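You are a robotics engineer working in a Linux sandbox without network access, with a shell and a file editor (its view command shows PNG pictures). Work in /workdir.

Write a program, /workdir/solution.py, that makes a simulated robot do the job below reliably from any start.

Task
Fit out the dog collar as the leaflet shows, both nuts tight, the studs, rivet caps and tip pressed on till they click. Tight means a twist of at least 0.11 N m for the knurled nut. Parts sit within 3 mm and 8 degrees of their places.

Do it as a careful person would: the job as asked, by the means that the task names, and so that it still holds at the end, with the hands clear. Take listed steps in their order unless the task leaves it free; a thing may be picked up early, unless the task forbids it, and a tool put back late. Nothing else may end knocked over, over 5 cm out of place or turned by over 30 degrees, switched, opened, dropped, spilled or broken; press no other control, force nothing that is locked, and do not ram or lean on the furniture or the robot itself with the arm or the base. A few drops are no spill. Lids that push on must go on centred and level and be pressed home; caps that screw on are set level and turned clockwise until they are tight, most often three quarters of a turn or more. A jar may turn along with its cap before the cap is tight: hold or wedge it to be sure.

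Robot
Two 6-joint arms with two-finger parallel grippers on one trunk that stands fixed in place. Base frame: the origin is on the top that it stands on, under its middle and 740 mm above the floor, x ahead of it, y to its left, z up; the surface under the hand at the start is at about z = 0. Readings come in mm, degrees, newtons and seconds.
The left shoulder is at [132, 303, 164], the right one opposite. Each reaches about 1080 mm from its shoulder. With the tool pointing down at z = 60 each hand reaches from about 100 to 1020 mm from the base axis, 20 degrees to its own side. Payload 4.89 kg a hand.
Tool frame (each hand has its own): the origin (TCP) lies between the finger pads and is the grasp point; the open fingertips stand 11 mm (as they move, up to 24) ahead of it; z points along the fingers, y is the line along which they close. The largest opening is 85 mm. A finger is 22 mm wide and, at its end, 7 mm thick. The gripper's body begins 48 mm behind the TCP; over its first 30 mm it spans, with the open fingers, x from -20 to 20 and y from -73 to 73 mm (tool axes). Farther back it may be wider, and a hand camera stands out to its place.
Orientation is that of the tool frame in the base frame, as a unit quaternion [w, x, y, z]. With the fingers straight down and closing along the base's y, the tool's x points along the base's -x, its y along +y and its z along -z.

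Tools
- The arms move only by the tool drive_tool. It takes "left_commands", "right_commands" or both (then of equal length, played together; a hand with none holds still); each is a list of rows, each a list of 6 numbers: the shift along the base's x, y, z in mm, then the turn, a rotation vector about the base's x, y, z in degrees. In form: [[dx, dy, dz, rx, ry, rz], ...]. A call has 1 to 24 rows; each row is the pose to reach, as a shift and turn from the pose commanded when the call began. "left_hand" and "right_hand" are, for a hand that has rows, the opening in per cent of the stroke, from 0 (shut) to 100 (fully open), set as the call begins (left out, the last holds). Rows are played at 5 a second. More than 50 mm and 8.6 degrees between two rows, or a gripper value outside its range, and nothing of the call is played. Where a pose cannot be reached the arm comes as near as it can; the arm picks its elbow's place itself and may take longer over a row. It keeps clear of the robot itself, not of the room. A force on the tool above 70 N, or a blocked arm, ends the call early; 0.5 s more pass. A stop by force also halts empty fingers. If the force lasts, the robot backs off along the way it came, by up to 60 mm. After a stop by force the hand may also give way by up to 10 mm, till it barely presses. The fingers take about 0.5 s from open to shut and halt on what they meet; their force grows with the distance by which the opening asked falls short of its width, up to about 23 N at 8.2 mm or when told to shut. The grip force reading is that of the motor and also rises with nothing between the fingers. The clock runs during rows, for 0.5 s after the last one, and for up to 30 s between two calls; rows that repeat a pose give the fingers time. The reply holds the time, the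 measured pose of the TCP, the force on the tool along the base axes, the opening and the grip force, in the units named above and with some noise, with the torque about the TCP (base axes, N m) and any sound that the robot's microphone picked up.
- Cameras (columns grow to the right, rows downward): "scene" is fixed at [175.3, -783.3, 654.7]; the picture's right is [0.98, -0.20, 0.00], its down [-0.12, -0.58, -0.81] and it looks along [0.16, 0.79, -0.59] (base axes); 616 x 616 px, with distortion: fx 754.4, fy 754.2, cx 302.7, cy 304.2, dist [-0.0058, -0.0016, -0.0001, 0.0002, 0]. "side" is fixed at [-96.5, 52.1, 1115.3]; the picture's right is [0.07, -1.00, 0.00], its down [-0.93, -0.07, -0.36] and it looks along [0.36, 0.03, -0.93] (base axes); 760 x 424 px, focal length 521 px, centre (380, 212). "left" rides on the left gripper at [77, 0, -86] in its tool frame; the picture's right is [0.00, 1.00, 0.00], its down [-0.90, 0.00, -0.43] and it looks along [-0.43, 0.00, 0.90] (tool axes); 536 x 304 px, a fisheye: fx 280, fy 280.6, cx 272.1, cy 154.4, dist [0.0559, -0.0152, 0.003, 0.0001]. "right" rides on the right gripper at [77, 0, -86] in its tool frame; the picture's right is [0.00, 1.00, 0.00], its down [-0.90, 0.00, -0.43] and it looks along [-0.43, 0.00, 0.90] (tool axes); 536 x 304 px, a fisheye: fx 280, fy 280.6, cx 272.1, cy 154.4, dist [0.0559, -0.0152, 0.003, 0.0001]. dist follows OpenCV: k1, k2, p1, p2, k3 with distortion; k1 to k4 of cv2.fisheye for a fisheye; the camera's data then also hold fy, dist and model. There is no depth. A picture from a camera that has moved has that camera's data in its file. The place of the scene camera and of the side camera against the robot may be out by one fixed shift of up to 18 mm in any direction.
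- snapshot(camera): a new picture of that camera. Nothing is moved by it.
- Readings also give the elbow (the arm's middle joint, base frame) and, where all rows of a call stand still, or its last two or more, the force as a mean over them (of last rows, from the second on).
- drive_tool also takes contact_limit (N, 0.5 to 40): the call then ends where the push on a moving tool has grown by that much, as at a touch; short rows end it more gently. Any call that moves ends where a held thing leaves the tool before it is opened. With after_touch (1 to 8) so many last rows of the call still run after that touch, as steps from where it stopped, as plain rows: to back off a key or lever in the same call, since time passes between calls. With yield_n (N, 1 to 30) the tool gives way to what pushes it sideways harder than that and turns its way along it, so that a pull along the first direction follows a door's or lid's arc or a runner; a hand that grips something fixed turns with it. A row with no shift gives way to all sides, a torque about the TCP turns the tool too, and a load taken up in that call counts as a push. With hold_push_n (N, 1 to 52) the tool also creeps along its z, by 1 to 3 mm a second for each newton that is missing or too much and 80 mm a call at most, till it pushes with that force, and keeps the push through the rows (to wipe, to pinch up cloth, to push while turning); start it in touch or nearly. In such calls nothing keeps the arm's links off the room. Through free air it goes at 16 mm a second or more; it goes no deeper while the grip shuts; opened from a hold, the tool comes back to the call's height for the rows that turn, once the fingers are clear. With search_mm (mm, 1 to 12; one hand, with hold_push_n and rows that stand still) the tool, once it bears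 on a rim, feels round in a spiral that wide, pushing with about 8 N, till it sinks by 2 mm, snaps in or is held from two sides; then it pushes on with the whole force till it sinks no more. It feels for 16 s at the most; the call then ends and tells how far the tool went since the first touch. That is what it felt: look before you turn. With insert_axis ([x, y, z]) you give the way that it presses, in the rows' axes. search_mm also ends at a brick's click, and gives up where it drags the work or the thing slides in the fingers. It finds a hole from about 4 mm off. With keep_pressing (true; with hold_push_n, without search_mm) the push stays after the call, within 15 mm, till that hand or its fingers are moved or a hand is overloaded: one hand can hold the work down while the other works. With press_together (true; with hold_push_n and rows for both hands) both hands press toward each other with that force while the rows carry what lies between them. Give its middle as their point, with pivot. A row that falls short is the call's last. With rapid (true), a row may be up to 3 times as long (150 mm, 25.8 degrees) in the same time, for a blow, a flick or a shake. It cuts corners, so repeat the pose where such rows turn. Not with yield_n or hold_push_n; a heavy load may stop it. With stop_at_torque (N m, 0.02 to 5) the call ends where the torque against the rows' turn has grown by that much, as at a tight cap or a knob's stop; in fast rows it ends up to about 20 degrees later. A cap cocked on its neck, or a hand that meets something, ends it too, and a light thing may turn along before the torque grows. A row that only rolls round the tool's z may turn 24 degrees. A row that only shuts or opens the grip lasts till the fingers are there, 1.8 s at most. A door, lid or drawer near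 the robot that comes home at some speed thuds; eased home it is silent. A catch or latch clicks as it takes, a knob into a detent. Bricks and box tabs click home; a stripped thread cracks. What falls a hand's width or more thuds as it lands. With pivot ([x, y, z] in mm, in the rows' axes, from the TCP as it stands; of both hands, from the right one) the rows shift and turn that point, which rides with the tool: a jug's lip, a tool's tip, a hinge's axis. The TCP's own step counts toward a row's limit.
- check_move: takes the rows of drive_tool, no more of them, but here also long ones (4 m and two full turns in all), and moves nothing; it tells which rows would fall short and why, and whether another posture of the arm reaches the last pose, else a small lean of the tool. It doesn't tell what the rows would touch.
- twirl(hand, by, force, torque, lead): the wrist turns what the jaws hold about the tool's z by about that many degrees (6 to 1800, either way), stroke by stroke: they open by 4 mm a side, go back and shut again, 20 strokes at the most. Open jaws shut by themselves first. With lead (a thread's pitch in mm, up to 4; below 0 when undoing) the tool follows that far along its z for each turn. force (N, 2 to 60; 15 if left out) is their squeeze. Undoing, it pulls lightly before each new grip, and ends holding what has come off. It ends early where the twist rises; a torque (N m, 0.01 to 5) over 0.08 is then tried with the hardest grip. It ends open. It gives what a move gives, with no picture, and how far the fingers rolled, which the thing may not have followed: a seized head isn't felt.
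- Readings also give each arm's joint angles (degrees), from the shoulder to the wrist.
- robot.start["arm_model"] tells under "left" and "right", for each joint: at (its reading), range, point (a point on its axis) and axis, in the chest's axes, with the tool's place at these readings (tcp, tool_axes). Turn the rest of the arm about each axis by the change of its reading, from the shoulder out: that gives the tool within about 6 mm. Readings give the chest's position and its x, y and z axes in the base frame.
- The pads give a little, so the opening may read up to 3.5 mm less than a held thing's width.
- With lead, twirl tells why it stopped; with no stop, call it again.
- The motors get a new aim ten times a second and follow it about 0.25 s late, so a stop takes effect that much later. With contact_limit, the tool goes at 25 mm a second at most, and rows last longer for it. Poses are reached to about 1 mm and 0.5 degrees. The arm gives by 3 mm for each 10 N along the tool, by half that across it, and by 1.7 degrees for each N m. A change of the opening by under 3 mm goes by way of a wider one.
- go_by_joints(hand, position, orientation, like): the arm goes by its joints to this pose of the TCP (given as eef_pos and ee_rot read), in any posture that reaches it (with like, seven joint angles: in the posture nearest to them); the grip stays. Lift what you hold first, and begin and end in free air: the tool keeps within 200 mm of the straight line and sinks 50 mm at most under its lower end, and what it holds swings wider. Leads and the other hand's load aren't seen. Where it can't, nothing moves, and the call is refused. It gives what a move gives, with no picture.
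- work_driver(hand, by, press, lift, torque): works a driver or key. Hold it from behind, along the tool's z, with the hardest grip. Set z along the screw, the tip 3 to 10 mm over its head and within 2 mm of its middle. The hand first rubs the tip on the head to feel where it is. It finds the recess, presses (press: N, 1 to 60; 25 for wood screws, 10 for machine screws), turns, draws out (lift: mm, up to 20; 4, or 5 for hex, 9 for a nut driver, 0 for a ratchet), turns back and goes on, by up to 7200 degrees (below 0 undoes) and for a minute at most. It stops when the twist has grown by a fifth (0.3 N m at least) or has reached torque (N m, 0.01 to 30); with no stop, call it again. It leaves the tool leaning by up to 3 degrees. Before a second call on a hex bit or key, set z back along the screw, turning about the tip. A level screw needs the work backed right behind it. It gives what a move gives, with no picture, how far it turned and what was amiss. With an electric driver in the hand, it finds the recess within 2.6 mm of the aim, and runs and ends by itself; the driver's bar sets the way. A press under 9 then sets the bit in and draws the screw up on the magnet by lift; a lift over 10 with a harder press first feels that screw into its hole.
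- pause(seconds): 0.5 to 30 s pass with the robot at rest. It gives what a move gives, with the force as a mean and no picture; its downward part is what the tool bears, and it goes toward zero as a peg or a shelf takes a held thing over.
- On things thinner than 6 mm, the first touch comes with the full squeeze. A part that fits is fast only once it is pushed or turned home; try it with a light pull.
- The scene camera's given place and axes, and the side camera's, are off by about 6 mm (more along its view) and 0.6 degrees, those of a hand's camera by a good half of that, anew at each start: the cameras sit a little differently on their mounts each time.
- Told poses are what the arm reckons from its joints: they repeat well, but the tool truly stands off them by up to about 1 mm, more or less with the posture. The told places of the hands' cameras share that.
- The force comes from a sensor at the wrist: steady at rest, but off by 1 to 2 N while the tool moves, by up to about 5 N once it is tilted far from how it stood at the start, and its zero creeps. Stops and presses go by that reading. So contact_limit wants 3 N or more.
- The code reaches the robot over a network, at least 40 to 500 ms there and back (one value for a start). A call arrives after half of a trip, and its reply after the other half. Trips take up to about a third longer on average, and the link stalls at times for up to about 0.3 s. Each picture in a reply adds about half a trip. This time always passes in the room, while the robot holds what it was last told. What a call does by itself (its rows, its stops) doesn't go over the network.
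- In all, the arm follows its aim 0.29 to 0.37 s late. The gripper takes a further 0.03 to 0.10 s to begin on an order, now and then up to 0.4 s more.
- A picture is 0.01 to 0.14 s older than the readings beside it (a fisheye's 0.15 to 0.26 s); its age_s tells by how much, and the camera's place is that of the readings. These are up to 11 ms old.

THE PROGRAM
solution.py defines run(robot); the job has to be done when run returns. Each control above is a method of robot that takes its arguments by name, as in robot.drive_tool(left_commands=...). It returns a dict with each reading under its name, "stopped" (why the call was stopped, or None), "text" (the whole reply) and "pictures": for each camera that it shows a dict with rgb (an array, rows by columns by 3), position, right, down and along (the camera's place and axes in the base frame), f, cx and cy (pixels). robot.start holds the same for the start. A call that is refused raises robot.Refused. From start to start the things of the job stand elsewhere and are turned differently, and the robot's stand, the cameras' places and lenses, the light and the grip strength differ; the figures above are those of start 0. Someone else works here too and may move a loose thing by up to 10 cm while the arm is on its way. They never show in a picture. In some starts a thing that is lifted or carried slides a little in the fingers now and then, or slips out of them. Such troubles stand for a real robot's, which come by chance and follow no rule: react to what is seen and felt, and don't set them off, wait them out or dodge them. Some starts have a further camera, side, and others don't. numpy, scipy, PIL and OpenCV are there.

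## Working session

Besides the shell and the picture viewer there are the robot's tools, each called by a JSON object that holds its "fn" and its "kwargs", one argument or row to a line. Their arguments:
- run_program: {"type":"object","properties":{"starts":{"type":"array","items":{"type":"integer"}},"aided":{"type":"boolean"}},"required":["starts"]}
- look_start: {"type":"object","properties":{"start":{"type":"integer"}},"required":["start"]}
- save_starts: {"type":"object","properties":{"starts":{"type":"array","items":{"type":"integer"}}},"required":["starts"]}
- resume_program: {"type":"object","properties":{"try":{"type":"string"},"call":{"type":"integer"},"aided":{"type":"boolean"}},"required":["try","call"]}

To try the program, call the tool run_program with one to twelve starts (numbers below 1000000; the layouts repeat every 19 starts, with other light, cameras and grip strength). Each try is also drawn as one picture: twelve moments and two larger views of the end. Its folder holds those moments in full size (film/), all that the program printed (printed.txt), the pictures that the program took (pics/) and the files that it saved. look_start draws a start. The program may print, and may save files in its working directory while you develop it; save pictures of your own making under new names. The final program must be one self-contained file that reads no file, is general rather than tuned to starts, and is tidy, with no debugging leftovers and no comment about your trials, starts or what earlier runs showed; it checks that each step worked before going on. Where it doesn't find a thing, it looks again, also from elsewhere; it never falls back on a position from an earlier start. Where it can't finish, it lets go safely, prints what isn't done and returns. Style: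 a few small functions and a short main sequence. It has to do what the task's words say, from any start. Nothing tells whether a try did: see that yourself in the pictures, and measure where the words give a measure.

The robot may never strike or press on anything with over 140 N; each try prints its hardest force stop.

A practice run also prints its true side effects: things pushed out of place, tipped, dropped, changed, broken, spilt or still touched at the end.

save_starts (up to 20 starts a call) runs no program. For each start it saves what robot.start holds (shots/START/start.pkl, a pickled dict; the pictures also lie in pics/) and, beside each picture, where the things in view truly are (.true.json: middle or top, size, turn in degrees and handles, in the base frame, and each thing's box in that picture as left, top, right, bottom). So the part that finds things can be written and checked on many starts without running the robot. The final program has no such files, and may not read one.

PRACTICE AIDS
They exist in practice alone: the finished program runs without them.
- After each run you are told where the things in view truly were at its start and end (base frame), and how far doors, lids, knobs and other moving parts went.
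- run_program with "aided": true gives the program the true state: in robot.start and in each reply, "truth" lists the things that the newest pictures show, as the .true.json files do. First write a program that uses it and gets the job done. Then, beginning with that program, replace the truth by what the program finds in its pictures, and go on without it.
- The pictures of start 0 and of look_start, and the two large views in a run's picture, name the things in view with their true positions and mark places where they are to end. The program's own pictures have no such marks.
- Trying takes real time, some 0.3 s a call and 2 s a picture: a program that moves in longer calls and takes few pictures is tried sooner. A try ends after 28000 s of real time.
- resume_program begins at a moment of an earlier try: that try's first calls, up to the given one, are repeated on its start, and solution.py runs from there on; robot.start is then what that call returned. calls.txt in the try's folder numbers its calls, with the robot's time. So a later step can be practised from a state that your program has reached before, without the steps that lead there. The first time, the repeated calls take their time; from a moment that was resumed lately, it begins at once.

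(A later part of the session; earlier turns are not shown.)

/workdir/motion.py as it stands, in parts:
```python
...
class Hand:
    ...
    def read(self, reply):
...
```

```bash
cd /workdir && sed -n 316,345p job.py; echo ------; cat motion.py; echo -----; cat debug.py drops.py build.sh ed.py
```

```text
        tips[2] = max(tips[2], floor + (0.9 if self.tilt else 0.3) + 11 * abs(axes[2, 0]))
        return np.r_[tips - finger_length(self.width) * axes[:, 2], yaw, pitch]

    def suits(self, kind):
        """Whether the part can be seated as it is held."""
        return kind.snaps and not kind.period or not (self.tilt or self.aside)


def crowding(bench, view, kind, pose):
    """A function that tells what share of the room that the fingers need at a tool pose is taken."""
    taken = np.where(view.free, 1 - view.materials["table"], 0.3).astype(np.float32)
    own = view.project(place(np.vstack(kind.solids) * (1.25, 1.25, 1.1), pose))
    cv2.fillConvexPoly(taken, np.int32(own[hull(own)]), 0)
    higher, corner = np.zeros((100, 600), np.uint8), (-300, -50)
    for solid in bench.model:
        if solid[:, 2].max() > pose[2] + 1:
            cv2.fillConvexPoly(higher, np.int32(solid[hull(solid[:, :2]), :2] - corner), 1)

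    def share(grasp, width):
        x, y = np.meshgrid(np.linspace(-13, 13, 15), np.linspace(2, MARGIN / 2 + 11, 10) + width / 2)
        tips = np.dstack([np.r_[x, x], np.r_[y, -y], np.full((20, 15), finger_length(width))])
        points = (tips @ attitude(*grasp[3:]).T + grasp[:3]) * (1, 1, 0) + (0, 0, 5)
        on_jig = bench.along(points)[..., :2]
        return np.average(np.where((abs(on_jig) < (285, 48)).all(2), view.sample(higher, on_jig - corner),
                                   view.sample(taken, view.project(points)) > 0.5), weights=np.minimum(14 - abs(tips[..., 0]), 5))
    return share


def grips(kind, pose, tilts):
    """The grips for a part: round ones also off their middle, the buckle also crosswise beside its rest."""
------
HIGH = 340.0
MARGIN = 9.0


class Mishap(Exception):
    """A step did not go as planned."""


def attitude(yaw, pitch=0.0):
    """Tool axes with the fingers down, pitched about their closing line, then turned about z."""
    return frame(yaw, 180 + pitch)


def raised(pose, z):
    return np.r_[pose[:2], max(pose[2], z), pose[3:]]


class Hand:
    """One arm. A pose is (x, y, z, yaw, pitch), with the yaw counted through whole turns."""

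    def __init__(self, robot, side):
        self.robot, self.side = robot, side
        self.sign = 1 if side == "left" else -1
        self.base = np.array(robot.start["arm_model"][side]["point"][0][:2])
        self.hold, self.clicked = None, False
        self.read(robot.start)
        self.camera = Camera(robot.start["pictures"][side], self.pose[:3], self.axes)
        self.aim, self.aim_axes = self.pose, self.axes

    def read(self, reply):
        self.axes = Rotation.from_quat(np.roll(reply[self.side + "_ee_rot"], -1)).as_matrix()
        joints = reply[self.side + "_joint angles"]
        yaw = nearest(np.degrees(np.arctan2(-self.axes[0, 1], self.axes[1, 1])), self.sign * (joints[6] - joints[0]))
        pitch = np.degrees(np.arctan2(self.axes[2, 0], -self.axes[2, 2]))
        self.pose = np.r_[reply[self.side + "_eef_pos"], yaw, pitch]
        self.width = reply[self.side + "_width"]
        self.clicked = self.clicked or "heard: snap" in reply.get("text", "")
        return reply

    def steps(self, way, mm, degrees):
        poses, last = [], self.aim
        for pose in np.array(way, float):
            change = pose - last
            count = np.ceil(max(np.linalg.norm(change[:3]) / mm, np.hypot(*change[3:]) / degrees) - 1e-6)
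            poses += list(np.linspace(last, pose, int(count) + 1)[1:])
            last = pose
        return poses + [last]

    def rows(self, poses):
        rows = []
        for pose in poses:
            turn = Rotation.from_matrix(attitude(*pose[3:]) @ self.aim_axes.T).as_rotvec(degrees=True)
            if turn[2] * (pose[3] - self.aim[3]) < -90 ** 2:
                turn *= 1 - 360 / np.linalg.norm(turn)
            rows.append(np.round([*(pose[:3] - self.aim[:3]), *turn], 4).tolist())
        return {self.side + "_commands": rows}

    def glide(self, way, width=None, mm=45, degrees=7.2, **options):
        """Drive through these poses in straight lines; returns why it was stopped, if it was."""
        poses = self.steps(way, mm, degrees)
        if width is not None:
            options[self.side + "_hand"] = min(100.0, width / 0.85)
        for first in range(0, len(poses), 24):
            part = poses[first:first + 24]
            reply = self.read(self.robot.drive_tool(**self.rows(part), **options))
            self.aim, self.aim_axes = part[-1], attitude(*part[-1][3:])
            if reply["stopped"] or "out of reach" in reply["text"]:
                break
        miss = np.r_[(self.pose - self.aim)[:3], 0, 0]
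        self.aim = self.aim + miss * np.where(np.abs(miss) > 1.2, 1, 0.3)
        if np.abs(self.axes - self.aim_axes).max() > np.radians(1):
            self.aim, self.aim_axes = np.r_[self.aim[:3], self.pose[3:]], self.axes
        if "left the tool" in reply["text"]:
            self.hold = None
            raise Mishap("the part slipped out of the fingers")
        return reply["stopped"]

    def grip(self, width):
        self.glide([self.aim], width)

    def let_go(self):
        hold, self.hold = self.hold, None
        self.grip(max(self.width, hold.kind.width) + MARGIN)

    def reaches(self, way):
        return "every row is in reach" in self.robot.check_move(**self.rows(self.steps(way, 1000, 60)))["text"]

    def look(self):
        return View(self.robot.snapshot(camera=self.side)["pictures"][self.side], self.camera, self.width)

    def park(self):
        """Turn the arm about its base to the back, drawn in and high."""
        self.glide([raised(self.aim, HIGH)])
        x, y = self.aim[:2] - self.base
        bearings = np.linspace(np.degrees(np.arctan2(y, x)), -128 * self.sign, 7)
        radii, heights = (np.interp(range(7), [0, 3], ends) for ends in ([np.hypot(x, y), 220], [self.aim[2], 540]))
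        yaws = np.linspace(self.aim[3], -90 * self.sign, 7)
        self.glide([[*(self.base + radius * frame(bearing)[:2, 0]), z, yaw, 0]
                    for bearing, radius, z, yaw in zip(bearings, radii, heights, yaws)])
-----


import pickle as _pk, time as _tm, traceback as _tb
def note(*a):
    def f(x):
        if isinstance(x, (np.ndarray, list, tuple)) and len(x) and isinstance(np.ravel(x)[0], (float, np.floating)): return np.round(np.array(x, float), 2).tolist()
        return round(float(x), 2) if isinstance(x, (float, np.floating)) else x
    print(*map(f, a), file=open('log.txt', 'a'))
class _Rec:
    def __init__(s, robot):
        s.robot = robot; s.start = robot.start; s.Refused = robot.Refused; s.n = 0; s.pics = 0; s.truth = None
        s.f = open('rec.pkl', 'wb'); s.keep('start', {}, robot.start)
    def keep(s, name, kw, r):
        r = dict(r); r['pictures'] = {k: {**p, 'rgb': cv2.imencode('.png', p['rgb'])[1]} for k, p in (r.get('pictures') or {}).items()}
        _pk.dump((name, kw, r), s.f); s.f.flush()
    def __getattr__(s, name):
        def call(**kw):
            r = getattr(s.robot, name)(**kw); s.n += 1; s.keep(name, kw, r)
            if r.get('truth'): s.truth = r['truth']
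            side = 'left' if any(k.startswith('left') for k in kw) or 'left' in kw.values() else 'right'
            if name == 'snapshot': s.pics += 1; note(f'  #{s.n} picture {s.pics - 1}'); return r
            extra = ' / '.join(l for l in r['text'].split('\n') if l.strip() and not l.startswith(('clock', 'left_', 'right_', 'chest', 'left joints', 'right joints', 'head pan')))
            if name == 'check_move': s.why = extra; return r
            j = r[side + '_joint angles']; rows = kw.get(side + '_commands', [])
            note(f'  #{s.n} {r["clock"]} {name if name != "drive_tool" else len(rows)} {side[0]}', r[side + '_eef_pos'], round((j[6] - j[0]) * (1 if side == 'left' else -1)), 'F', r[side + '_force'], 'Mz', r[side + '_moment'][2], 'w', r[side + '_width'], r[side + '_grasp_force'], extra[:130])
            return r
        return call
_run = run
def run(robot):
    global REC
    REC = _Rec(robot); t = _tm.time()
    try: _run(REC)
    except Exception: note(_tb.format_exc()); print(_tb.format_exc()[-600:])
    print('real', round(_tm.time() - t), 'from', _tm.strftime('%H:%M:%S', _tm.gmtime(t)))
def true(p):
    T = REC.truth or []
    if not T: return ''
    t = min(T, key=lambda t: np.hypot(*(np.array(t['centre'][:2]) - p[:2])) + 3 * (t['name'] in ('collar strap', 'cover tab', 'name plate')))
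    return f"TRUE {t['name']} {t['centre']} yaw {t['yaw']} tilt {t['tilt']} {t['foot_top_z']}" if np.hypot(*(np.array(t['centre'][:2]) - p[:2])) < 20 else 'TRUE none'
def dropped(bench, kind):
    bench.hand.look(); T = list(REC.truth or []); T += REC.robot.snapshot(camera="scene").get("truth") or []
    T = [t for t in T if t['name'].split()[-1] == kind.name.split()[-1]]
    t = min(T, key=lambda t: apart(t['centre'], bench.hand.pose)) if T else dict(centre=[0, 0, 0], tilt=-1)
    note("DROPPED", kind.name, bench.hand.pose[:3], t['centre'], "tilt", t['tilt'], "uv", bench.along(np.array(t['centre']))[:2].round())
_aim = aim_at_seat
_rng = None
_done = set()
def aim_at_seat(bench, u, z):
    global _rng
    hand = bench.hand; hold, kind = hand.hold, hand.hold.kind
    if _rng is None: _rng = np.random.default_rng(int(abs(bench.strap[0] * 1e5)))
    if u not in _done and (_done.add(u) or _rng.random() < 0.4):
        yaw = nearest(bench.strap[3] - hold.turn, 0) if kind.period else 135 if kind is NUT else 90
        end = hold.tool_pose(bench.spot(u, 42), yaw)
        way = [p for p in hand.steps(bench.route(end), 30, 7.2) if apart(p, end) > 14]
        k = _rng.integers(min(2, len(way) - 1), len(way))
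        if not kind.period and _rng.random() < 0.3: way[k] = way[k] + (0, 0, 6, 0, _rng.uniform(25, 45) - way[k][4])
        hand.glide(way[:k + 1]); hand.let_go(); hand.glide([hand.aim])
        raise Mishap("slipped on purpose")
    return _aim(bench, u, z)
def tighten(hand):
    return bool(hand.glide([hand.aim - spin(170)], degrees=23)) or True
ATTEMPTS = 8
#!/bin/sh
# usage: build.sh parts...  -> solution.py
for f in "$@"; do cat $f; echo; echo; done | cat -s | python3 -c "
import sys,re
s=sys.stdin.read()
s=re.sub(r'\n\n(?=(def |class |@dataclass))', '\n\n\n', s)
open('/workdir/solution.py','w').write(s.rstrip()+'\n')"
python3 -m py_compile /workdir/solution.py && wc -l /workdir/solution.py
import re
class Ed:
    def __init__(s,f): s.f=f; s.s=open(f).read()
    def rep(s,a,b):
        assert a in s.s,a
        s.s=s.s.replace(a,b)
    def func(s,name,new):
        m=re.search(r'^def '+name+r'\(.*?(?=^\n\n(def |class |@)|\Z)',s.s,re.S|re.M); assert m,name
        s.s=s.s[:m.start()]+new.strip('\n')+'\n'+s.s[m.end():]
    def save(s): open(s.f,'w').write(s.s)
```

```bash
cd /workdir && cat vision.py
```

```text
from contextlib import suppress
from dataclasses import dataclass, replace
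from itertools import islice, product

import cv2
import numpy as np
from scipy import fft
from scipy.spatial.transform import Rotation


def frame(yaw, pitch=0.0):
    return Rotation.from_euler("ZY", [yaw, pitch], degrees=True).as_matrix()


def nearest(angle, other, period=360):
    """The angle, changed by whole periods to lie nearest to the other one."""
    return other + (angle - other + period / 2) % period - period / 2


def circle(radius, x=0.0, y=0.0):
    angles = np.linspace(0, 2 * np.pi, 24, endpoint=False)
    return np.c_[x + radius * np.cos(angles), y + radius * np.sin(angles)]


def oblong(x0, x1, half, corner=0.0):
    return np.vstack([circle(corner, x, y) for x in (x0 + corner, x1 - corner) for y in (corner - half, half - corner)])


def mirrored(*points):
    return np.vstack([points, np.multiply(points, (1, -1))])


def prism(outline, *heights):
    return np.vstack([np.c_[outline, np.full(len(outline), z)] for z in heights])


def turned(*profile):
    return np.vstack([prism(circle(radius), z) for radius, z in profile])


STRAP = [prism(oblong(-284.5, 289.5, 40), 0, 12),
         prism(mirrored((-213, 17), (250, 17), (267.5, 3)), 12, 17),
         prism(oblong(-264, -212.5, 22, 8), 12, 17),
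         prism(oblong(-218.7, -147.3, 15), 17, 21.5),
         prism(oblong(-140.7, -134.3, 13), 17, 21.5),
         *[prism(circle(2.7, u, v), 12, 16.5) for u in (-211.5, -80, 30, 140, 210) for v in (-20.5, 20.5)],
         *[prism(circle(1.9, u), 17) for u in (185, 203, 221)],
         *[prism(circle(1.6, u), 17, 22) for u in (-95, -63, -31, 91, 123, 155, 250)],
         *[prism(circle(1.6, u), 17, 25) for u in (-2, 62)],
         *[prism(circle(2, u), 21.5, 32) for u in (-205, -161)]]


def finger_length(width):
    """How far the fingertips stand ahead of the TCP at this opening."""
    return np.sqrt(57 ** 2 - (width / 2 - 6) ** 2) - 32.8


def place(points, pose):
    return points @ frame(*pose[3:5]).T + pose[:3]


def hull(points):
    return cv2.convexHull(points.astype(np.float32), returnPoints=False)[:, 0]


def outline(solids, eye):
    """Points and tangents along the edges of convex solids as seen from the eye; later solids hide earlier ones."""
    def flat(points):
        return (points - eye)[:, :2] / (eye[2] - points[:, 2:])

    points, tangents = np.zeros((0, 3)), np.zeros((0, 3))
    for solid in solids:
        corners = solid[hull(flat(solid))]
        sides = np.roll(corners, -1, 0) - corners
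        lengths = np.linalg.norm(sides, axis=1)
        rim = flat(corners)
        along, offsets = np.roll(rim, -1, 0) - rim, flat(points)[:, None] - rim
        shown = (along[:, 0] * offsets[..., 1] < along[:, 1] * offsets[..., 0]).any(1)
        ends = np.cumsum(lengths)
        marks = np.arange(0.3, ends[-1], np.sqrt(ends[-1]) / 6)
        side = np.searchsorted(ends, marks)
        unit = sides[side] / lengths[side, None]
        points = np.vstack([points[shown], corners[side] + unit * (marks - ends[side] + lengths[side])[:, None]])
        tangents = np.vstack([tangents[shown], unit])
    return points, tangents


def camera_axes(picture):
    return Rotation.from_matrix(np.c_[picture["right"], picture["down"], picture["along"]]).as_matrix()


class Camera:
    """A hand camera's told place and axes in the tool frame; mount (a shift and a turn) corrects them."""

    def __init__(self, picture, tcp, tool_axes):
        self.place = (picture["position"] - tcp) @ tool_axes
        self.axes = tool_axes.T @ camera_axes(picture)
        self.mount = np.zeros(6)


class View:
    """A hand camera's picture with its fisheye geometry and the parts of it that the fingers leave free."""

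    def __init__(self, picture, camera, width):
        self.rgb, self.mount = picture["rgb"], camera.mount
        self.told_eye, self.told_axes = np.array(picture["position"], float), camera_axes(picture)
        self.focal = np.array([picture["f"], picture["fy"]])
        self.middle = np.array([picture["cx"], picture["cy"]])
        self.lens = np.r_[np.array(picture["dist"])[3::-1], 1]
        self.materials = materials(self.rgb)
        self.free = np.ones(self.rgb.shape[:2], np.uint8)
        self.tool_axes = self.told_axes @ camera.axes.T
        self.tcp = self.told_eye - self.tool_axes @ camera.place
        for side in (1, -1):
            finger = [(x, side * (width / 2 + y), finger_length(width) - back)
                      for x in (-12, 12) for y, back in ((0, 0), (8, 0), (18, 30), (0, 36), (45, 42), (55, 70), (0, 70))]
            self.hide(np.array(finger) @ self.tool_axes.T + self.tcp)

    def hide(self, solid):
        pixels = self.project(solid)
        cv2.fillConvexPoly(self.free, np.int32(pixels[hull(pixels)]), 0)

    @property
    def eye(self):
        return self.told_eye + self.told_axes @ self.mount[:3]

    @property
    def focus(self):
        """Where the camera's axis meets the table."""
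        return self.eye - self.told_axes[:, 2] * self.eye[2] / self.told_axes[2, 2]

    def project(self, points, mount=None):
        mount = self.mount if mount is None else mount
        local = ((points - self.told_eye) @ self.told_axes - mount[:3]) @ Rotation.from_rotvec(mount[3:], degrees=True).as_matrix()
        off_axis = np.hypot(local[..., 0], local[..., 1]) + 1e-9
        angle = np.arctan2(off_axis, local[..., 2])
        scale = angle * np.polyval(self.lens, np.minimum(angle, 1.5) ** 2) / off_axis
        return local[..., :2] * scale[..., None] * self.focal + self.middle

    def sample(self, image, pixels):
        return cv2.remap(image, pixels.astype(np.float32), None, cv2.INTER_CUBIC)

    def keep_changes(self, earlier):
        """Leave only what has changed since an earlier view from nearly the same place."""
        pixels = np.indices(self.free.shape[::-1]).T
        slant = (pixels - self.middle) / self.focal
        angle = np.linalg.norm(slant, axis=2, keepdims=True)
        points = self.eye + 400 * np.dstack([slant * np.sinc(angle / np.pi), np.cos(angle)]) @ self.told_axes.T
        now = shades(self.rgb)
        before = self.sample(shades(earlier.rgb), pixels + earlier.project(points) - self.project(points))
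        before += np.median(now - before, (0, 1))
        step = now - np.clip(now, cv2.erode(before, None), cv2.dilate(before, None))
        changed = ramp(np.linalg.norm(step, axis=2), 0.04, 0.1)
        changed *= cv2.erode(self.free, np.ones((9, 9)))
        self.free &= cv2.dilate(np.uint8(cv2.erode(changed, np.ones((2, 2))) > 0.5), np.ones((25, 25)))
        table = self.materials["table"]
        self.materials = {name: np.maximum(like, 0.4 * (1 - table)) * changed for name, like in self.materials.items()}
        self.materials["table"] = np.maximum(table, 1 - changed)

    def edges(self, solids, pose, reach):
        """For the solids' visible outline: its points, the nearest edge in the picture, normals and weights."""
        points, tangents = outline(solids, (self.eye - pose[:3]) @ frame(*pose[3:5]))
        pixels = self.project(place(points, pose))
        along = self.project(place(points + 0.1 * tangents, pose)) - pixels
        along /= np.linalg.norm(along, axis=1, keepdims=True)
        normals = along[:, ::-1] * (1, -1)
        shown = self.sample(self.free, pixels[:, None] + normals[:, None] * [[-3], [3]]).min(1) > 0
        across = np.arange(-reach - 1.5, reach + 1.6, 0.5)
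        lines = pixels[:, None] + normals[:, None] * across[:, None]
        profiles = sum(self.sample(self.rgb.astype(np.float32), lines + k * along[:, None]) for k in (-1, 0, 1)) / 3
        brightness = profiles.mean((1, 2))
        steps = np.log((profiles[:, 4:] + 70) / (profiles[:, :-4] + 70)) * (brightness + 70)[:, None, None]
        slope = np.linalg.norm(steps - 0.5 * steps.mean(2, keepdims=True), axis=2)
        peaks = (slope[:, 1:-1] >= slope[:, :-2]) & (slope[:, 1:-1] > slope[:, 2:])
        best = np.argmax(np.sqrt(slope[:, 1:-1]) * peaks * np.exp(-0.5 * (across[3:-3] / reach) ** 2), axis=1)
        before, top, after = (slope[np.arange(len(best)), best + k] for k in range(3))
        offsets = across[best + 3] + 0.25 * np.clip((after - before) / (2 * top - before - after + 1e-6), -1, 1)
        weights = peaks.any(1) * top ** 2 / (top ** 2 + 30 + 0.5 * brightness)
        return points[shown], (pixels + normals * offsets[:, None])[shown], normals[shown], weights[shown]


def align(views, solids, pose, spread, reaches=(3, 2, 1.5), mount_spread=(0,) * 6):
    """Fit a pose (x, y, z, yaw, pitch), and the camera mount if it may vary, to the edges in the views.

    Returns the pose and the share of the outline that lies on clear edges."""
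    spread = np.r_[spread, mount_spread]
    free = np.flatnonzero(spread)
    first = np.r_[pose, views[0].mount]
    values = first.copy()
    for reach in reaches:
        found = [view.edges(solids, values[:5], reach) for view in views]

        def misses(trial):
            return np.concatenate([((view.project(place(points, trial), trial[5:]) - pixels) * normals).sum(1)
                                   for view, (points, pixels, normals, _) in zip(views, found)])

        miss, clear = misses(values), np.concatenate([edges[3] for edges in found])
        slopes = np.array([(misses(values + 0.01 * np.eye(11)[k]) - miss) / 0.01 for k in free]).T
        step = np.zeros(len(free))
        for softness in reach * np.array([2, 1, 0.5, 0.3, 0.3, 0.3]):
            weighted = slopes.T * clear / (1 + ((miss + slopes @ step) / softness) ** 2) ** 2
            step = np.linalg.solve(weighted @ slopes + np.diag(spread[free] ** -2.0),
                                   (first - values)[free] / spread[free] ** 2 - weighted @ miss)
        values[free] += step
        views[0].mount[:] = values[5:]
    return values[:5], np.sum(clear * (np.abs(miss + slopes @ step) < 0.9)) / max(len(clear), 20)


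@dataclass(eq=False)
class Kind:
    """A kind of part. Its origin is the middle of its underside (of the tip: under its dome), x runs along it."""
    name: str
    face: list            # outlines seen from above, holes included
    level: float          # their height over the origin
    solids: list          # convex solids whose edges show close up
    colour: str
    width: float = 0.0    # between the fingers
    period: float = 0.0   # turn after which it looks the same; 0 if round
    floor: float = 0.0    # height of what it usually lies on
    stand: float = 0.0    # height of its origin over that
    lean: float = 0.0     # its pitch as it lies loose
    snaps: bool = False
    least: float = 0.28   # lowest score that a sighting of it may have
    grip: tuple = (0.0, 0.0, 2.0)  # where the fingertips go

    @property
    def radius(self):
        return np.linalg.norm(self.face[0], axis=1).max()


def flat_kind(name, face, level, colour, **more):
    return Kind(name, face, level, [prism(outline, level) for outline in face], colour, **more)


def stone(colour):
    dome = turned(*[(6.1 * np.cos(a), 7.8 + 5.0 * np.sin(a)) for a in np.linspace(0, 1.5, 6)])
    return Kind(colour + " stud", [circle(6.1)], 9.5, [turned((7.3, 0), (7.3, 7.4)), dome], colour, 14.6, snaps=True)


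def d_shape(radius, back):
    arc = [(-4.5 + radius * np.sin(a), radius * np.cos(a)) for a in np.radians(np.arange(0, 91, 18))]
    return mirrored((back, radius), *arc)


TIP_FACE = mirrored((-14, 19), (1.7, 19), (20.2, 4), (21.6, 0.5))
JIG = Kind("strap", [mirrored((-264, 17), (250, 17), (267.5, 3)), oblong(-218.7, -147.3, 15)], 3, STRAP, "leather", period=360)
BUCKLE = flat_kind("buckle", [oblong(-19.3, 19.3, 21.8, 4), *[oblong(-15, 15, 8.2) + (0, y) for y in (-9.3, 9.3)]], 2.5, "wire",
                   width=44, period=180, floor=13, grip=(0, 0, -1.8))
RING = flat_kind("lead ring", [d_shape(21.8, -17.3), d_shape(17.6, -13.1)], 2.5, "wire",
                 width=44, period=360, floor=13, grip=(-6, 0, -3))
TAB = flat_kind("cover tab", [oblong(-48, 48, 15.5, 6), circle(3, -22), circle(3, 22)], 5, "leather",
                width=31, period=180, floor=13, grip=(0, 0, -1))
PLATE = flat_kind("name plate", [oblong(-42, 42, 12, 7), circle(2.8, -32), circle(2.8, 32)], 3, "bright",
                  width=24, period=180, floor=13, grip=(0, 0, -0.8))
NUT = Kind("knurled nut", [circle(9)], 8, [turned((9, 0), (9, 8), (5.7, 9.3)), turned((9, 8))], "brass", 18)
CAP = Kind("rivet cap", [circle(6)], 7, [turned((5.9, 0), (5.9, 7.2), (4.2, 9.1)), turned((5.9, 7.2))], "brass", 12, snaps=True)
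CONE = Kind("cone stud", [circle(7)], 8, [turned((7, 0), (7, 7.3)), turned((7, 7.3), (1, 18))], "steel", 14, snaps=True, least=0.2)
RED, TEAL = STONES = stone("red"), stone("teal")
TIP = Kind("strap tip", [TIP_FACE], 2.7, [prism(TIP_FACE, 0, 2.7), prism(TIP_FACE, 2.7), turned((5.2, 2.7), (5.2, 5.6))],
           "brass", width=38, period=360, stand=4, lean=11, snaps=True, grip=(-5, 0, -1.5))


PARTS = [BUCKLE, RING, TAB, PLATE, NUT, CAP, CONE, RED, TEAL, TIP]


def ramp(value, zero, one):
    return np.clip((value - zero) / (one - zero), 0, 1)


def standing_out(image, size):
    """By how much things narrower than this many pixels rise over their surroundings."""
    return cv2.morphologyEx(cv2.GaussianBlur(image, (0, 0), 0.7), cv2.MORPH_TOPHAT, np.ones((size, size)))


def materials(rgb):
    """How much each pixel looks like the table and like each material, from 0 to 1."""
    light = np.log(cv2.GaussianBlur(rgb.astype(np.float32), (0, 0), 0.6) + 4)
    warm, cool = light[..., 0] - light[..., 1], light[..., 2] - light[..., 1]
    green = (warm < -0.08) & (cool < -0.08)
    if green.sum() > 1000:
        warm, cool = warm - np.median(warm[green]) - 0.22, cool - np.median(cool[green]) - 0.25
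    teal = ramp(warm, -0.35, -0.7) * ramp(cool, -0.3, -0.15)
    return {"table": ramp(warm, -0.02, -0.1) * (1 - teal), "teal": teal, "red": ramp(warm, 0.4, 0.9),
            "brass": ramp(warm - cool, 0.3, 0.6) * ramp(warm, -0.1, 0) * ramp(warm, 0.6, 0.4),
            "wire": ramp(standing_out(light[..., 1] - 2 * cool, 11), 0.1, 0.35),
            "bright": ramp(standing_out(light.min(2), 61), 0.3, 0.7) * ramp(np.hypot(warm, cool), 0.4, 0.25),
            "leather": ramp(warm, 0.2, 0.38),
            "steel": ramp(np.hypot(warm, cool), 0.3, 0.12)}


def shades(rgb):
    """The picture on a log scale, with brightness counting less than colour."""
    light = np.log(cv2.GaussianBlur(rgb.astype(np.float32), (0, 0), 0.8) + 25)
    return light - 0.5 * light.mean(2, keepdims=True)


def edge_field(rgb):
    """Direction of the edges as a doubled angle, with a length near 1 where an edge is clear."""
    light = shades(rgb)
    dx, dy = cv2.Sobel(light, -1, 1, 0) / 8, cv2.Sobel(light, -1, 0, 1) / 8
    return np.array([dx * dx - dy * dy, 2 * dx * dy]).sum(3) / ((dx * dx + dy * dy).sum(2) + 0.02 ** 2)


def stencil(kind, yaw, scale):
    """The kind's face, the band round it and its edge field, as drawn in a plan."""
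    half = int((kind.radius + 8) / scale)
    fine = np.zeros((8 * half + 4,) * 2, np.uint8)
    shapes = [outline[hull(outline)] @ frame(yaw)[:2, :2].T for outline in kind.face]
    cv2.fillPoly(fine, [np.int32(16 * (4 * shape / scale + 4 * half + 1.5)) for shape in shapes], 255, shift=4)
    away = cv2.distanceTransform(255 - fine, cv2.DIST_L2, 3) * scale / 4
    face, band = (cv2.resize(np.float32(part), None, fx=0.25, fy=0.25, interpolation=cv2.INTER_AREA)
                  for part in (fine > 0, (away > 3) & (away < 7)))
    dx, dy = cv2.Sobel(face, -1, 1, 0), cv2.Sobel(face, -1, 0, 1)
    strength = (dx * dx + dy * dy).sum()
    return np.array([face / face.sum(), band / band.sum(), (dx * dx - dy * dy) / strength, 2 * dx * dy / strength])


def evidence(view, kind, places, rest):
    """Plans of what speaks for the kind, in the order of its stencil."""
    pixels = view.project(np.dstack([places, np.full(places.shape[:2], rest + kind.level)]))
    shown = cv2.erode(view.sample(view.free, pixels), np.ones((5, 5)))
    inner, table = (view.sample(view.materials[name], pixels) for name in (kind.colour, "table"))
    outer = table if rest == kind.stand else (1 - inner) * (1 - 0.5 * table)
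    return np.float32([inner, outer, *edge_field(view.sample(view.rgb, pixels))]) * shown


def sightings(views, middles, reach, kind, rest, count=4, yaws=None):
    """Each view's likeliest (score, pose) pairs for a part of this kind that rests at this height near a middle."""
    scale = max((views[0].eye[2] - rest - kind.level) / 280, kind.radius / 70)
    size = fft.next_fast_len(int(2 * (reach + kind.radius + 8) / scale), True)
    offsets = (np.indices((size, size)).T - size / 2) * scale
    spectra = [fft.rfft2(evidence(view, kind, middle[:2] + offsets, rest)) for view, middle in zip(views, middles)]
    best, best_yaw = np.zeros((2, len(views), size, size), np.float32)
    for yaw in yaws or np.arange(0, kind.period or 1, np.degrees(2.5 * scale / kind.radius)):
        pattern = stencil(kind, yaw, scale)
        wanted = fft.rfft2(pattern, (size, size)).conj()
        for spectrum, scores, turns in zip(spectra, best, best_yaw):
            products = spectrum * wanted
            products[2] += products[3]
            inner, outer, match = fft.irfft2(products[:3], (size, size))
            score = (np.maximum(match, 0) + 0.2) * (inner + 0.2) * outer / 1.44
            turns[score > scores] = yaw
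            np.maximum(scores, score, out=scores)
    half, found = len(pattern[0]) // 2, []
    for scores, turns, middle in zip(best[:, :-2 * half, :-2 * half], best_yaw, middles):
        places = middle[:2] + offsets[half:-half, half:-half]
        for _ in range(count):
            peak = np.unravel_index(scores.argmax(), scores.shape)
            found.append((scores[peak], np.r_[places[peak], rest, turns[peak], kind.lean]))
            scores[np.linalg.norm(places - places[peak], axis=2) < 14] = 0
    return sorted(found, key=lambda sighting: -sighting[0])


def tipped(kind, tilt, underside):
    """A round kind's solids as it lies tipped over toward x; seen from its underside it shows its socket."""
    solids = kind.solids[::-1] + [turned((kind.width / 2, 0)), turned((2.4, 0))] if underside else kind.solids
    solids = [(solid - (0, 0, 3.7)) @ frame(0, tilt).T for solid in solids]
    return [solid - (0, 0, np.vstack(solids)[:, 2].min()) for solid in solids]


def likeness(view, kind, solids, underside):
    """How well the picture's colours suit a round part's solids, and how dark its socket is if that shows."""
    painted = np.zeros(view.free.shape, np.float32)
    for number, solid in enumerate(solids):
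        pixels, is_top = view.project(solid), number == (0 if underside else 1)
        cv2.fillConvexPoly(painted, np.int32(16 * pixels[hull(pixels)]), float(is_top or kind not in STONES), shift=4)
    column, row = np.int32(view.project(np.vstack(solids).mean(0)))
    window = np.s_[max(row - 35, 0):row + 35, max(column - 35, 0):column + 35]
    both = np.array([painted[window], view.materials[kind.colour][window]])
    overlap = (both.min(0).sum() + 10) / (both.max(0).sum() + 20)
    middle = solids[-1].mean(0)
    socket, rim = (np.median(view.sample(view.rgb, view.project(middle + size * (solids[-1] - middle))[None]).sum(2)) + 20
                   for size in (0.5, 1.7))
    return 0.4 * overlap + 0.3 * underside * np.clip(np.log(rim / socket), -0.3, 0.6)


def postures(view, kind, guess, tilts):
    """Yield (score, share of clear outline, pose) for ways that a round part may lie; the pitch is its tilt."""
    for tilt, shift in product(tilts, (0, 3, -3, -6)):
        for yaw in range(0, 360, 30 if tilt % 180 else 360):
            underside = (view.eye - guess[:3]) @ frame(yaw, tilt)[:, 2] < 0
            solids = tipped(kind, tilt, underside)
            start = np.r_[guess[:2] + shift * view.tool_axes[:2, 0], guess[2], yaw, 0]
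            pose, share = align([view], solids, start, [2.5, 2.5, 0, 15 * bool(tilt % 180), 0], (4, 3, 2, 1.5))
            score = share + likeness(view, kind, [place(solid, pose) for solid in solids], underside)
            yield score - 0.04 * bool(tilt), share, np.r_[pose[:4], tilt]
```

```bash
cd /workdir && cp job.py job_v6.py && cp vision.py vision_v6.py && python3 - <<'E'
import glob,re,collections,numpy as np
seen={}
for f in sorted(glob.glob('runs/02[2567]_start*/log.txt')):
    s=int(f.split('start')[1].split('/')[0])%19
    t=open(f).read()
    m=re.search(r'CALIB \[([^\]]*)\]',t)
    if not m: continue
    st=[float(x) for x in m.group(1).split(',')]
    for k in('buckle','lead ring','cover tab','name plate'):
        mm=re.search(r'LEAD '+k+r' (\S+) \[([^\]]*)\] TRUE (?!none)',t)
        if mm:
            p=[float(x) for x in mm.group(2).split(',')]
            seen[(s,k)]=(round(st[1]-p[1]),round(p[0]-st[0]))
print(sorted(seen.values(),key=lambda x:-x[1])[:10], len(seen))
# empty closed widths
w=[]
for f in glob.glob('runs/02[67]_start*/log.txt'):
    for l in open(f):
        m=re.search(r' w (\S+) (\S+)',l)
        if m and l.startswith('  #') and float(m.group(1))<6: w.append((float(m.group(1)),float(m.group(2))))
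print(collections.Counter(round(a,1) for a,b in w).most_common(20))
E
grep -h "LOCATE \(buckle\|lead ring\)" runs/027_start19[0-7]/log.txt | awk '{print}' | cut -c1-150 | sort -k3,4 | awk '{s=($2=="buckle")?$3:$4; if (s<0.45) print}' | head -50
```

```text
[(-96, -80), (-111, -84), (-89, -88), (-111, -92), (-110, -92), (-116, -92), (-96, -96), (-131, -97), (-120, -97), (-134, -103)] 76
[(0.0, 236)]
LOCATE buckle 0.05 [360.09, 53.58, 0.0, 32.81, 0.0] TRUE none
LOCATE buckle 0.2 [242.14, 279.91, 0.0, 114.5, 0.0] TRUE buckle [241.0, 286.0, 12.0] yaw -67.0 tilt 10 [5.0, 19.0]
LOCATE buckle 0.21 [238.8, 291.29, 0.0, 116.57, 0.0] TRUE buckle [241.0, 286.0, 12.0] yaw -67.0 tilt 10 [5.0, 19.0]
LOCATE buckle 0.21 [242.14, 281.32, 0.0, 110.52, 0.0] TRUE buckle [241.0, 286.0, 12.0] yaw -67.0 tilt 10 [5.0, 19.0]
LOCATE buckle 0.22 [238.8, 288.96, 0.0, 114.44, 0.0] TRUE buckle [241.0, 286.0, 12.0] yaw -67.0 tilt 10 [5.0, 19.0]
LOCATE buckle 0.27 [359.19, 22.44, 0.0, 75.45, 0.0] TRUE buckle [357.0, 16.0, 15.0] yaw 72.0 tilt 16 [5.0, 25.0]
LOCATE buckle 0.28 [359.0, 22.13, 0.0, 75.84, 0.0] TRUE buckle [357.0, 16.0, 15.0] yaw 72.0 tilt 16 [5.0, 25.0]
LOCATE buckle 0.31 [301.21, 364.44, 0.0, 111.35, 0.0] TRUE buckle [283.0, 357.0, 3.0] yaw -68.0 tilt 0 [0.0, 5.0]
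LOCATE buckle 0.33 [301.21, 364.92, 0.0, 112.97, 0.0] TRUE buckle [283.0, 357.0, 3.0] yaw -68.0 tilt 0 [0.0, 5.0]
LOCATE buckle 0.34 [354.63, 9.15, 0.0, 68.05, 0.0] TRUE buckle [357.0, 16.0, 15.0] yaw 72.0 tilt 16 [5.0, 25.0]
LOCATE buckle 0.38 [356.08, 10.12, 0.0, 67.73, 0.0] TRUE buckle [357.0, 16.0, 15.0] yaw 72.0 tilt 16 [5.0, 25.0]
LOCATE buckle 0.38 [359.67, 20.51, 0.0, 75.37, 0.0] TRUE buckle [357.0, 16.0, 15.0] yaw 72.0 tilt 16 [5.0, 25.0]
LOCATE buckle 0.39 [359.0, 21.16, 0.0, 75.41, 0.0] TRUE buckle [357.0, 16.0, 15.0] yaw 72.0 tilt 16 [5.0, 25.0]
LOCATE buckle 0.43 [296.54, 157.7, 13.0, 127.01, 0.0] TRUE buckle [302.0, 155.0, 8.0] yaw -53.0 tilt 0 [5.0, 10.0]
LOCATE lead ring 0.16 [228.36, 351.0, 0.0, 87.29, 0.0] TRUE lead ring [230.0, 336.0, 18.0] yaw 88.0 tilt 90 [0.0, 35.0]
LOCATE lead ring 0.16 [286.43, 367.51, 0.0, 88.06, 0.0] TRUE none
LOCATE lead ring 0.16 [287.41, 367.02, 0.0, 86.03, 0.0] TRUE none
LOCATE lead ring 0.17 [230.21, 337.38, 0.0, 90.7, 0.0] TRUE lead ring [230.0, 336.0, 18.0] yaw 88.0 tilt 90 [0.0, 35.0]
LOCATE lead ring 0.2 [244.68, 210.21, 0.0, 279.06, 0.0] TRUE lead ring [244.0, 216.0, 12.0] yaw -78.0 tilt 12 [5.0, 20.0]
LOCATE lead ring 0.2 [244.98, 221.31, 0.0, 288.02, 0.0] TRUE lead ring [248.0, 216.0, 13.0] yaw -77.0 tilt 13 [5.0, 21.0]
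LOCATE lead ring 0.21 [228.01, 350.78, 0.0, 87.51, 0.0] TRUE lead ring [230.0, 336.0, 18.0] yaw 88.0 tilt 90 [0.0, 35.0]
LOCATE lead ring 0.21 [245.02, 210.16, 0.0, 278.86, 0.0] TRUE lead ring [244.0, 216.0, 12.0] yaw -78.0 tilt 12 [5.0, 20.0]
LOCATE lead ring 0.21 [248.46, 209.97, 0.0, 279.06, 0.0] TRUE lead ring [248.0, 216.0, 13.0] yaw -77.0 tilt 13 [5.0, 21.0]
LOCATE lead ring 0.22 [229.75, 322.46, 0.0, 273.61, 0.0] TRUE lead ring [230.0, 336.0, 18.0] yaw 88.0 tilt 90 [0.0, 35.0]
LOCATE lead ring 0.22 [241.76, 221.19, 0.0, 290.65, 0.0] TRUE lead ring [244.0, 216.0, 12.0] yaw -78.0 tilt 12 [5.0, 20.0]
LOCATE lead ring 0.23 [246.85, 219.91, 0.0, 290.39, 0.0] TRUE lead ring [248.0, 216.0, 13.0] yaw -77.0 tilt 13 [5.0, 21.0]
LOCATE lead ring 0.23 [249.39, 211.37, 0.0, 279.22, 0.0] TRUE lead ring [248.0, 216.0, 13.0] yaw -77.0 tilt 13 [5.0, 21.0]
LOCATE lead ring 0.23 [295.95, -49.17, 0.0, 230.03, 0.0] TRUE lead ring [292.0, -53.0, 10.0] yaw -130.0 tilt 4 [6.0, 15.0]
LOCATE lead ring 0.24 [242.7, 219.79, 0.0, 286.77, 0.0] TRUE lead ring [244.0, 216.0, 12.0] yaw -78.0 tilt 12 [5.0, 20.0]
LOCATE lead ring 0.25 [244.55, 211.57, 0.0, 279.65, 0.0] TRUE lead ring [244.0, 216.0, 12.0] yaw -78.0 tilt 12 [5.0, 20.0]
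LOCATE lead ring 0.25 [245.14, 211.62, 0.0, 279.79, 0.0] TRUE lead ring [244.0, 216.0, 12.0] yaw -78.0 tilt 12 [5.0, 20.0]
LOCATE lead ring 0.25 [295.33, -50.28, 0.0, 232.49, 0.0] TRUE lead ring [292.0, -53.0, 10.0] yaw -130.0 tilt 4 [6.0, 15.0]
LOCATE lead ring 0.27 [229.42, 350.78, 0.0, 86.93, 0.0] TRUE lead ring [230.0, 336.0, 18.0] yaw 88.0 tilt 90 [0.0, 35.0]
LOCATE lead ring 0.28 [229.3, 350.53, 0.0, 89.21, 0.0] TRUE lead ring [230.0, 336.0, 18.0] yaw 88.0 tilt 90 [0.0, 35.0]
LOCATE lead ring 0.3 [293.74, -50.05, 0.0, 227.61, 0.0] TRUE lead ring [292.0, -53.0, 10.0] yaw -130.0 tilt 4 [6.0, 15.0]
LOCATE lead ring 0.3 [294.0, -49.83, 0.0, 227.85, 0.0] TRUE lead ring [292.0, -53.0, 10.0] yaw -130.0 tilt 4 [6.0, 15.0]
LOCATE lead ring 0.34 [232.86, 302.66, 0.0, 279.36, 0.0] TRUE lead ring [233.0, 301.0, 8.0] yaw -81.0 tilt 0 [5.0, 10.0]
LOCATE lead ring 0.37 [231.92, 304.06, 0.0, 278.63, 0.0] TRUE lead ring [233.0, 301.0, 8.0] yaw -81.0 tilt 0 [5.0, 10.0]
```

```bash
cd /workdir && python3 - <<'E'
import glob,re,collections,numpy as np
per={'buckle':180,'lead ring':360,'cover tab':180,'name plate':180,'strap tip':360}
err=collections.defaultdict(list)
for f in sorted(glob.glob('runs/02[2-7]_start*/log.txt')):
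    for l in open(f):
        m=re.match(r'LOCATE (buckle|lead ring|cover tab|name plate|strap tip) (\S+) \[([^\]]*)\] TRUE (.*?) \[([^\]]*)\] yaw (\S+) tilt (\S+)',l)
        if m and m.group(4)==m.group(1):
            p=[float(x) for x in m.group(3).split(',')]; k=m.group(1)
            d=(p[3]-float(m.group(6))+per[k]/2)%per[k]-per[k]/2
            err[k].append((d,float(m.group(2)),float(m.group(7)),p[2],f.split('/')[1]))
for k,v in err.items():
    d=np.array([x[0] for x in v]); med=np.median(d)
    print(k,len(v),'median',round(med,1),'p95',np.percentile(abs(d-med),95).round(1))
    print('   ',[(round(x[0]),)+x[1:] for x in v if abs(x[0]-med)>10][:14])
E
```

```text
buckle 240 median 0.1 p95 3.3
    []
lead ring 288 median -0.5 p95 4.4
    [(-41, 0.26, 25.0, 13.0, '024_start164'), (13, 0.37, 25.0, 13.0, '024_start166'), (10, 0.5, 25.0, 13.0, '024_start167'), (15, 0.36, 25.0, 13.0, '024_start167'), (-174, 0.22, 90.0, 0.0, '027_start195')]
cover tab 172 median -0.1 p95 1.2
    []
name plate 206 median -0.0 p95 1.0
    []
strap tip 440 median -0.0 p95 4.5
    [(-15, 0.39, 31.0, 9.0, '024_start166'), (-15, 0.38, 31.0, 17.0, '024_start166'), (-11, 0.52, 31.0, 9.0, '024_start166'), (-15, 0.4, 31.0, 9.0, '024_start166'), (-14, 0.51, 31.0, 4.0, '024_start168'), (-114, 0.39, 23.0, 4.0, '027_start192'), (-119, 0.46, 19.0, 4.0, '027_start192'), (-118, 0.52, 19.0, 9.0, '027_start192')]
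```

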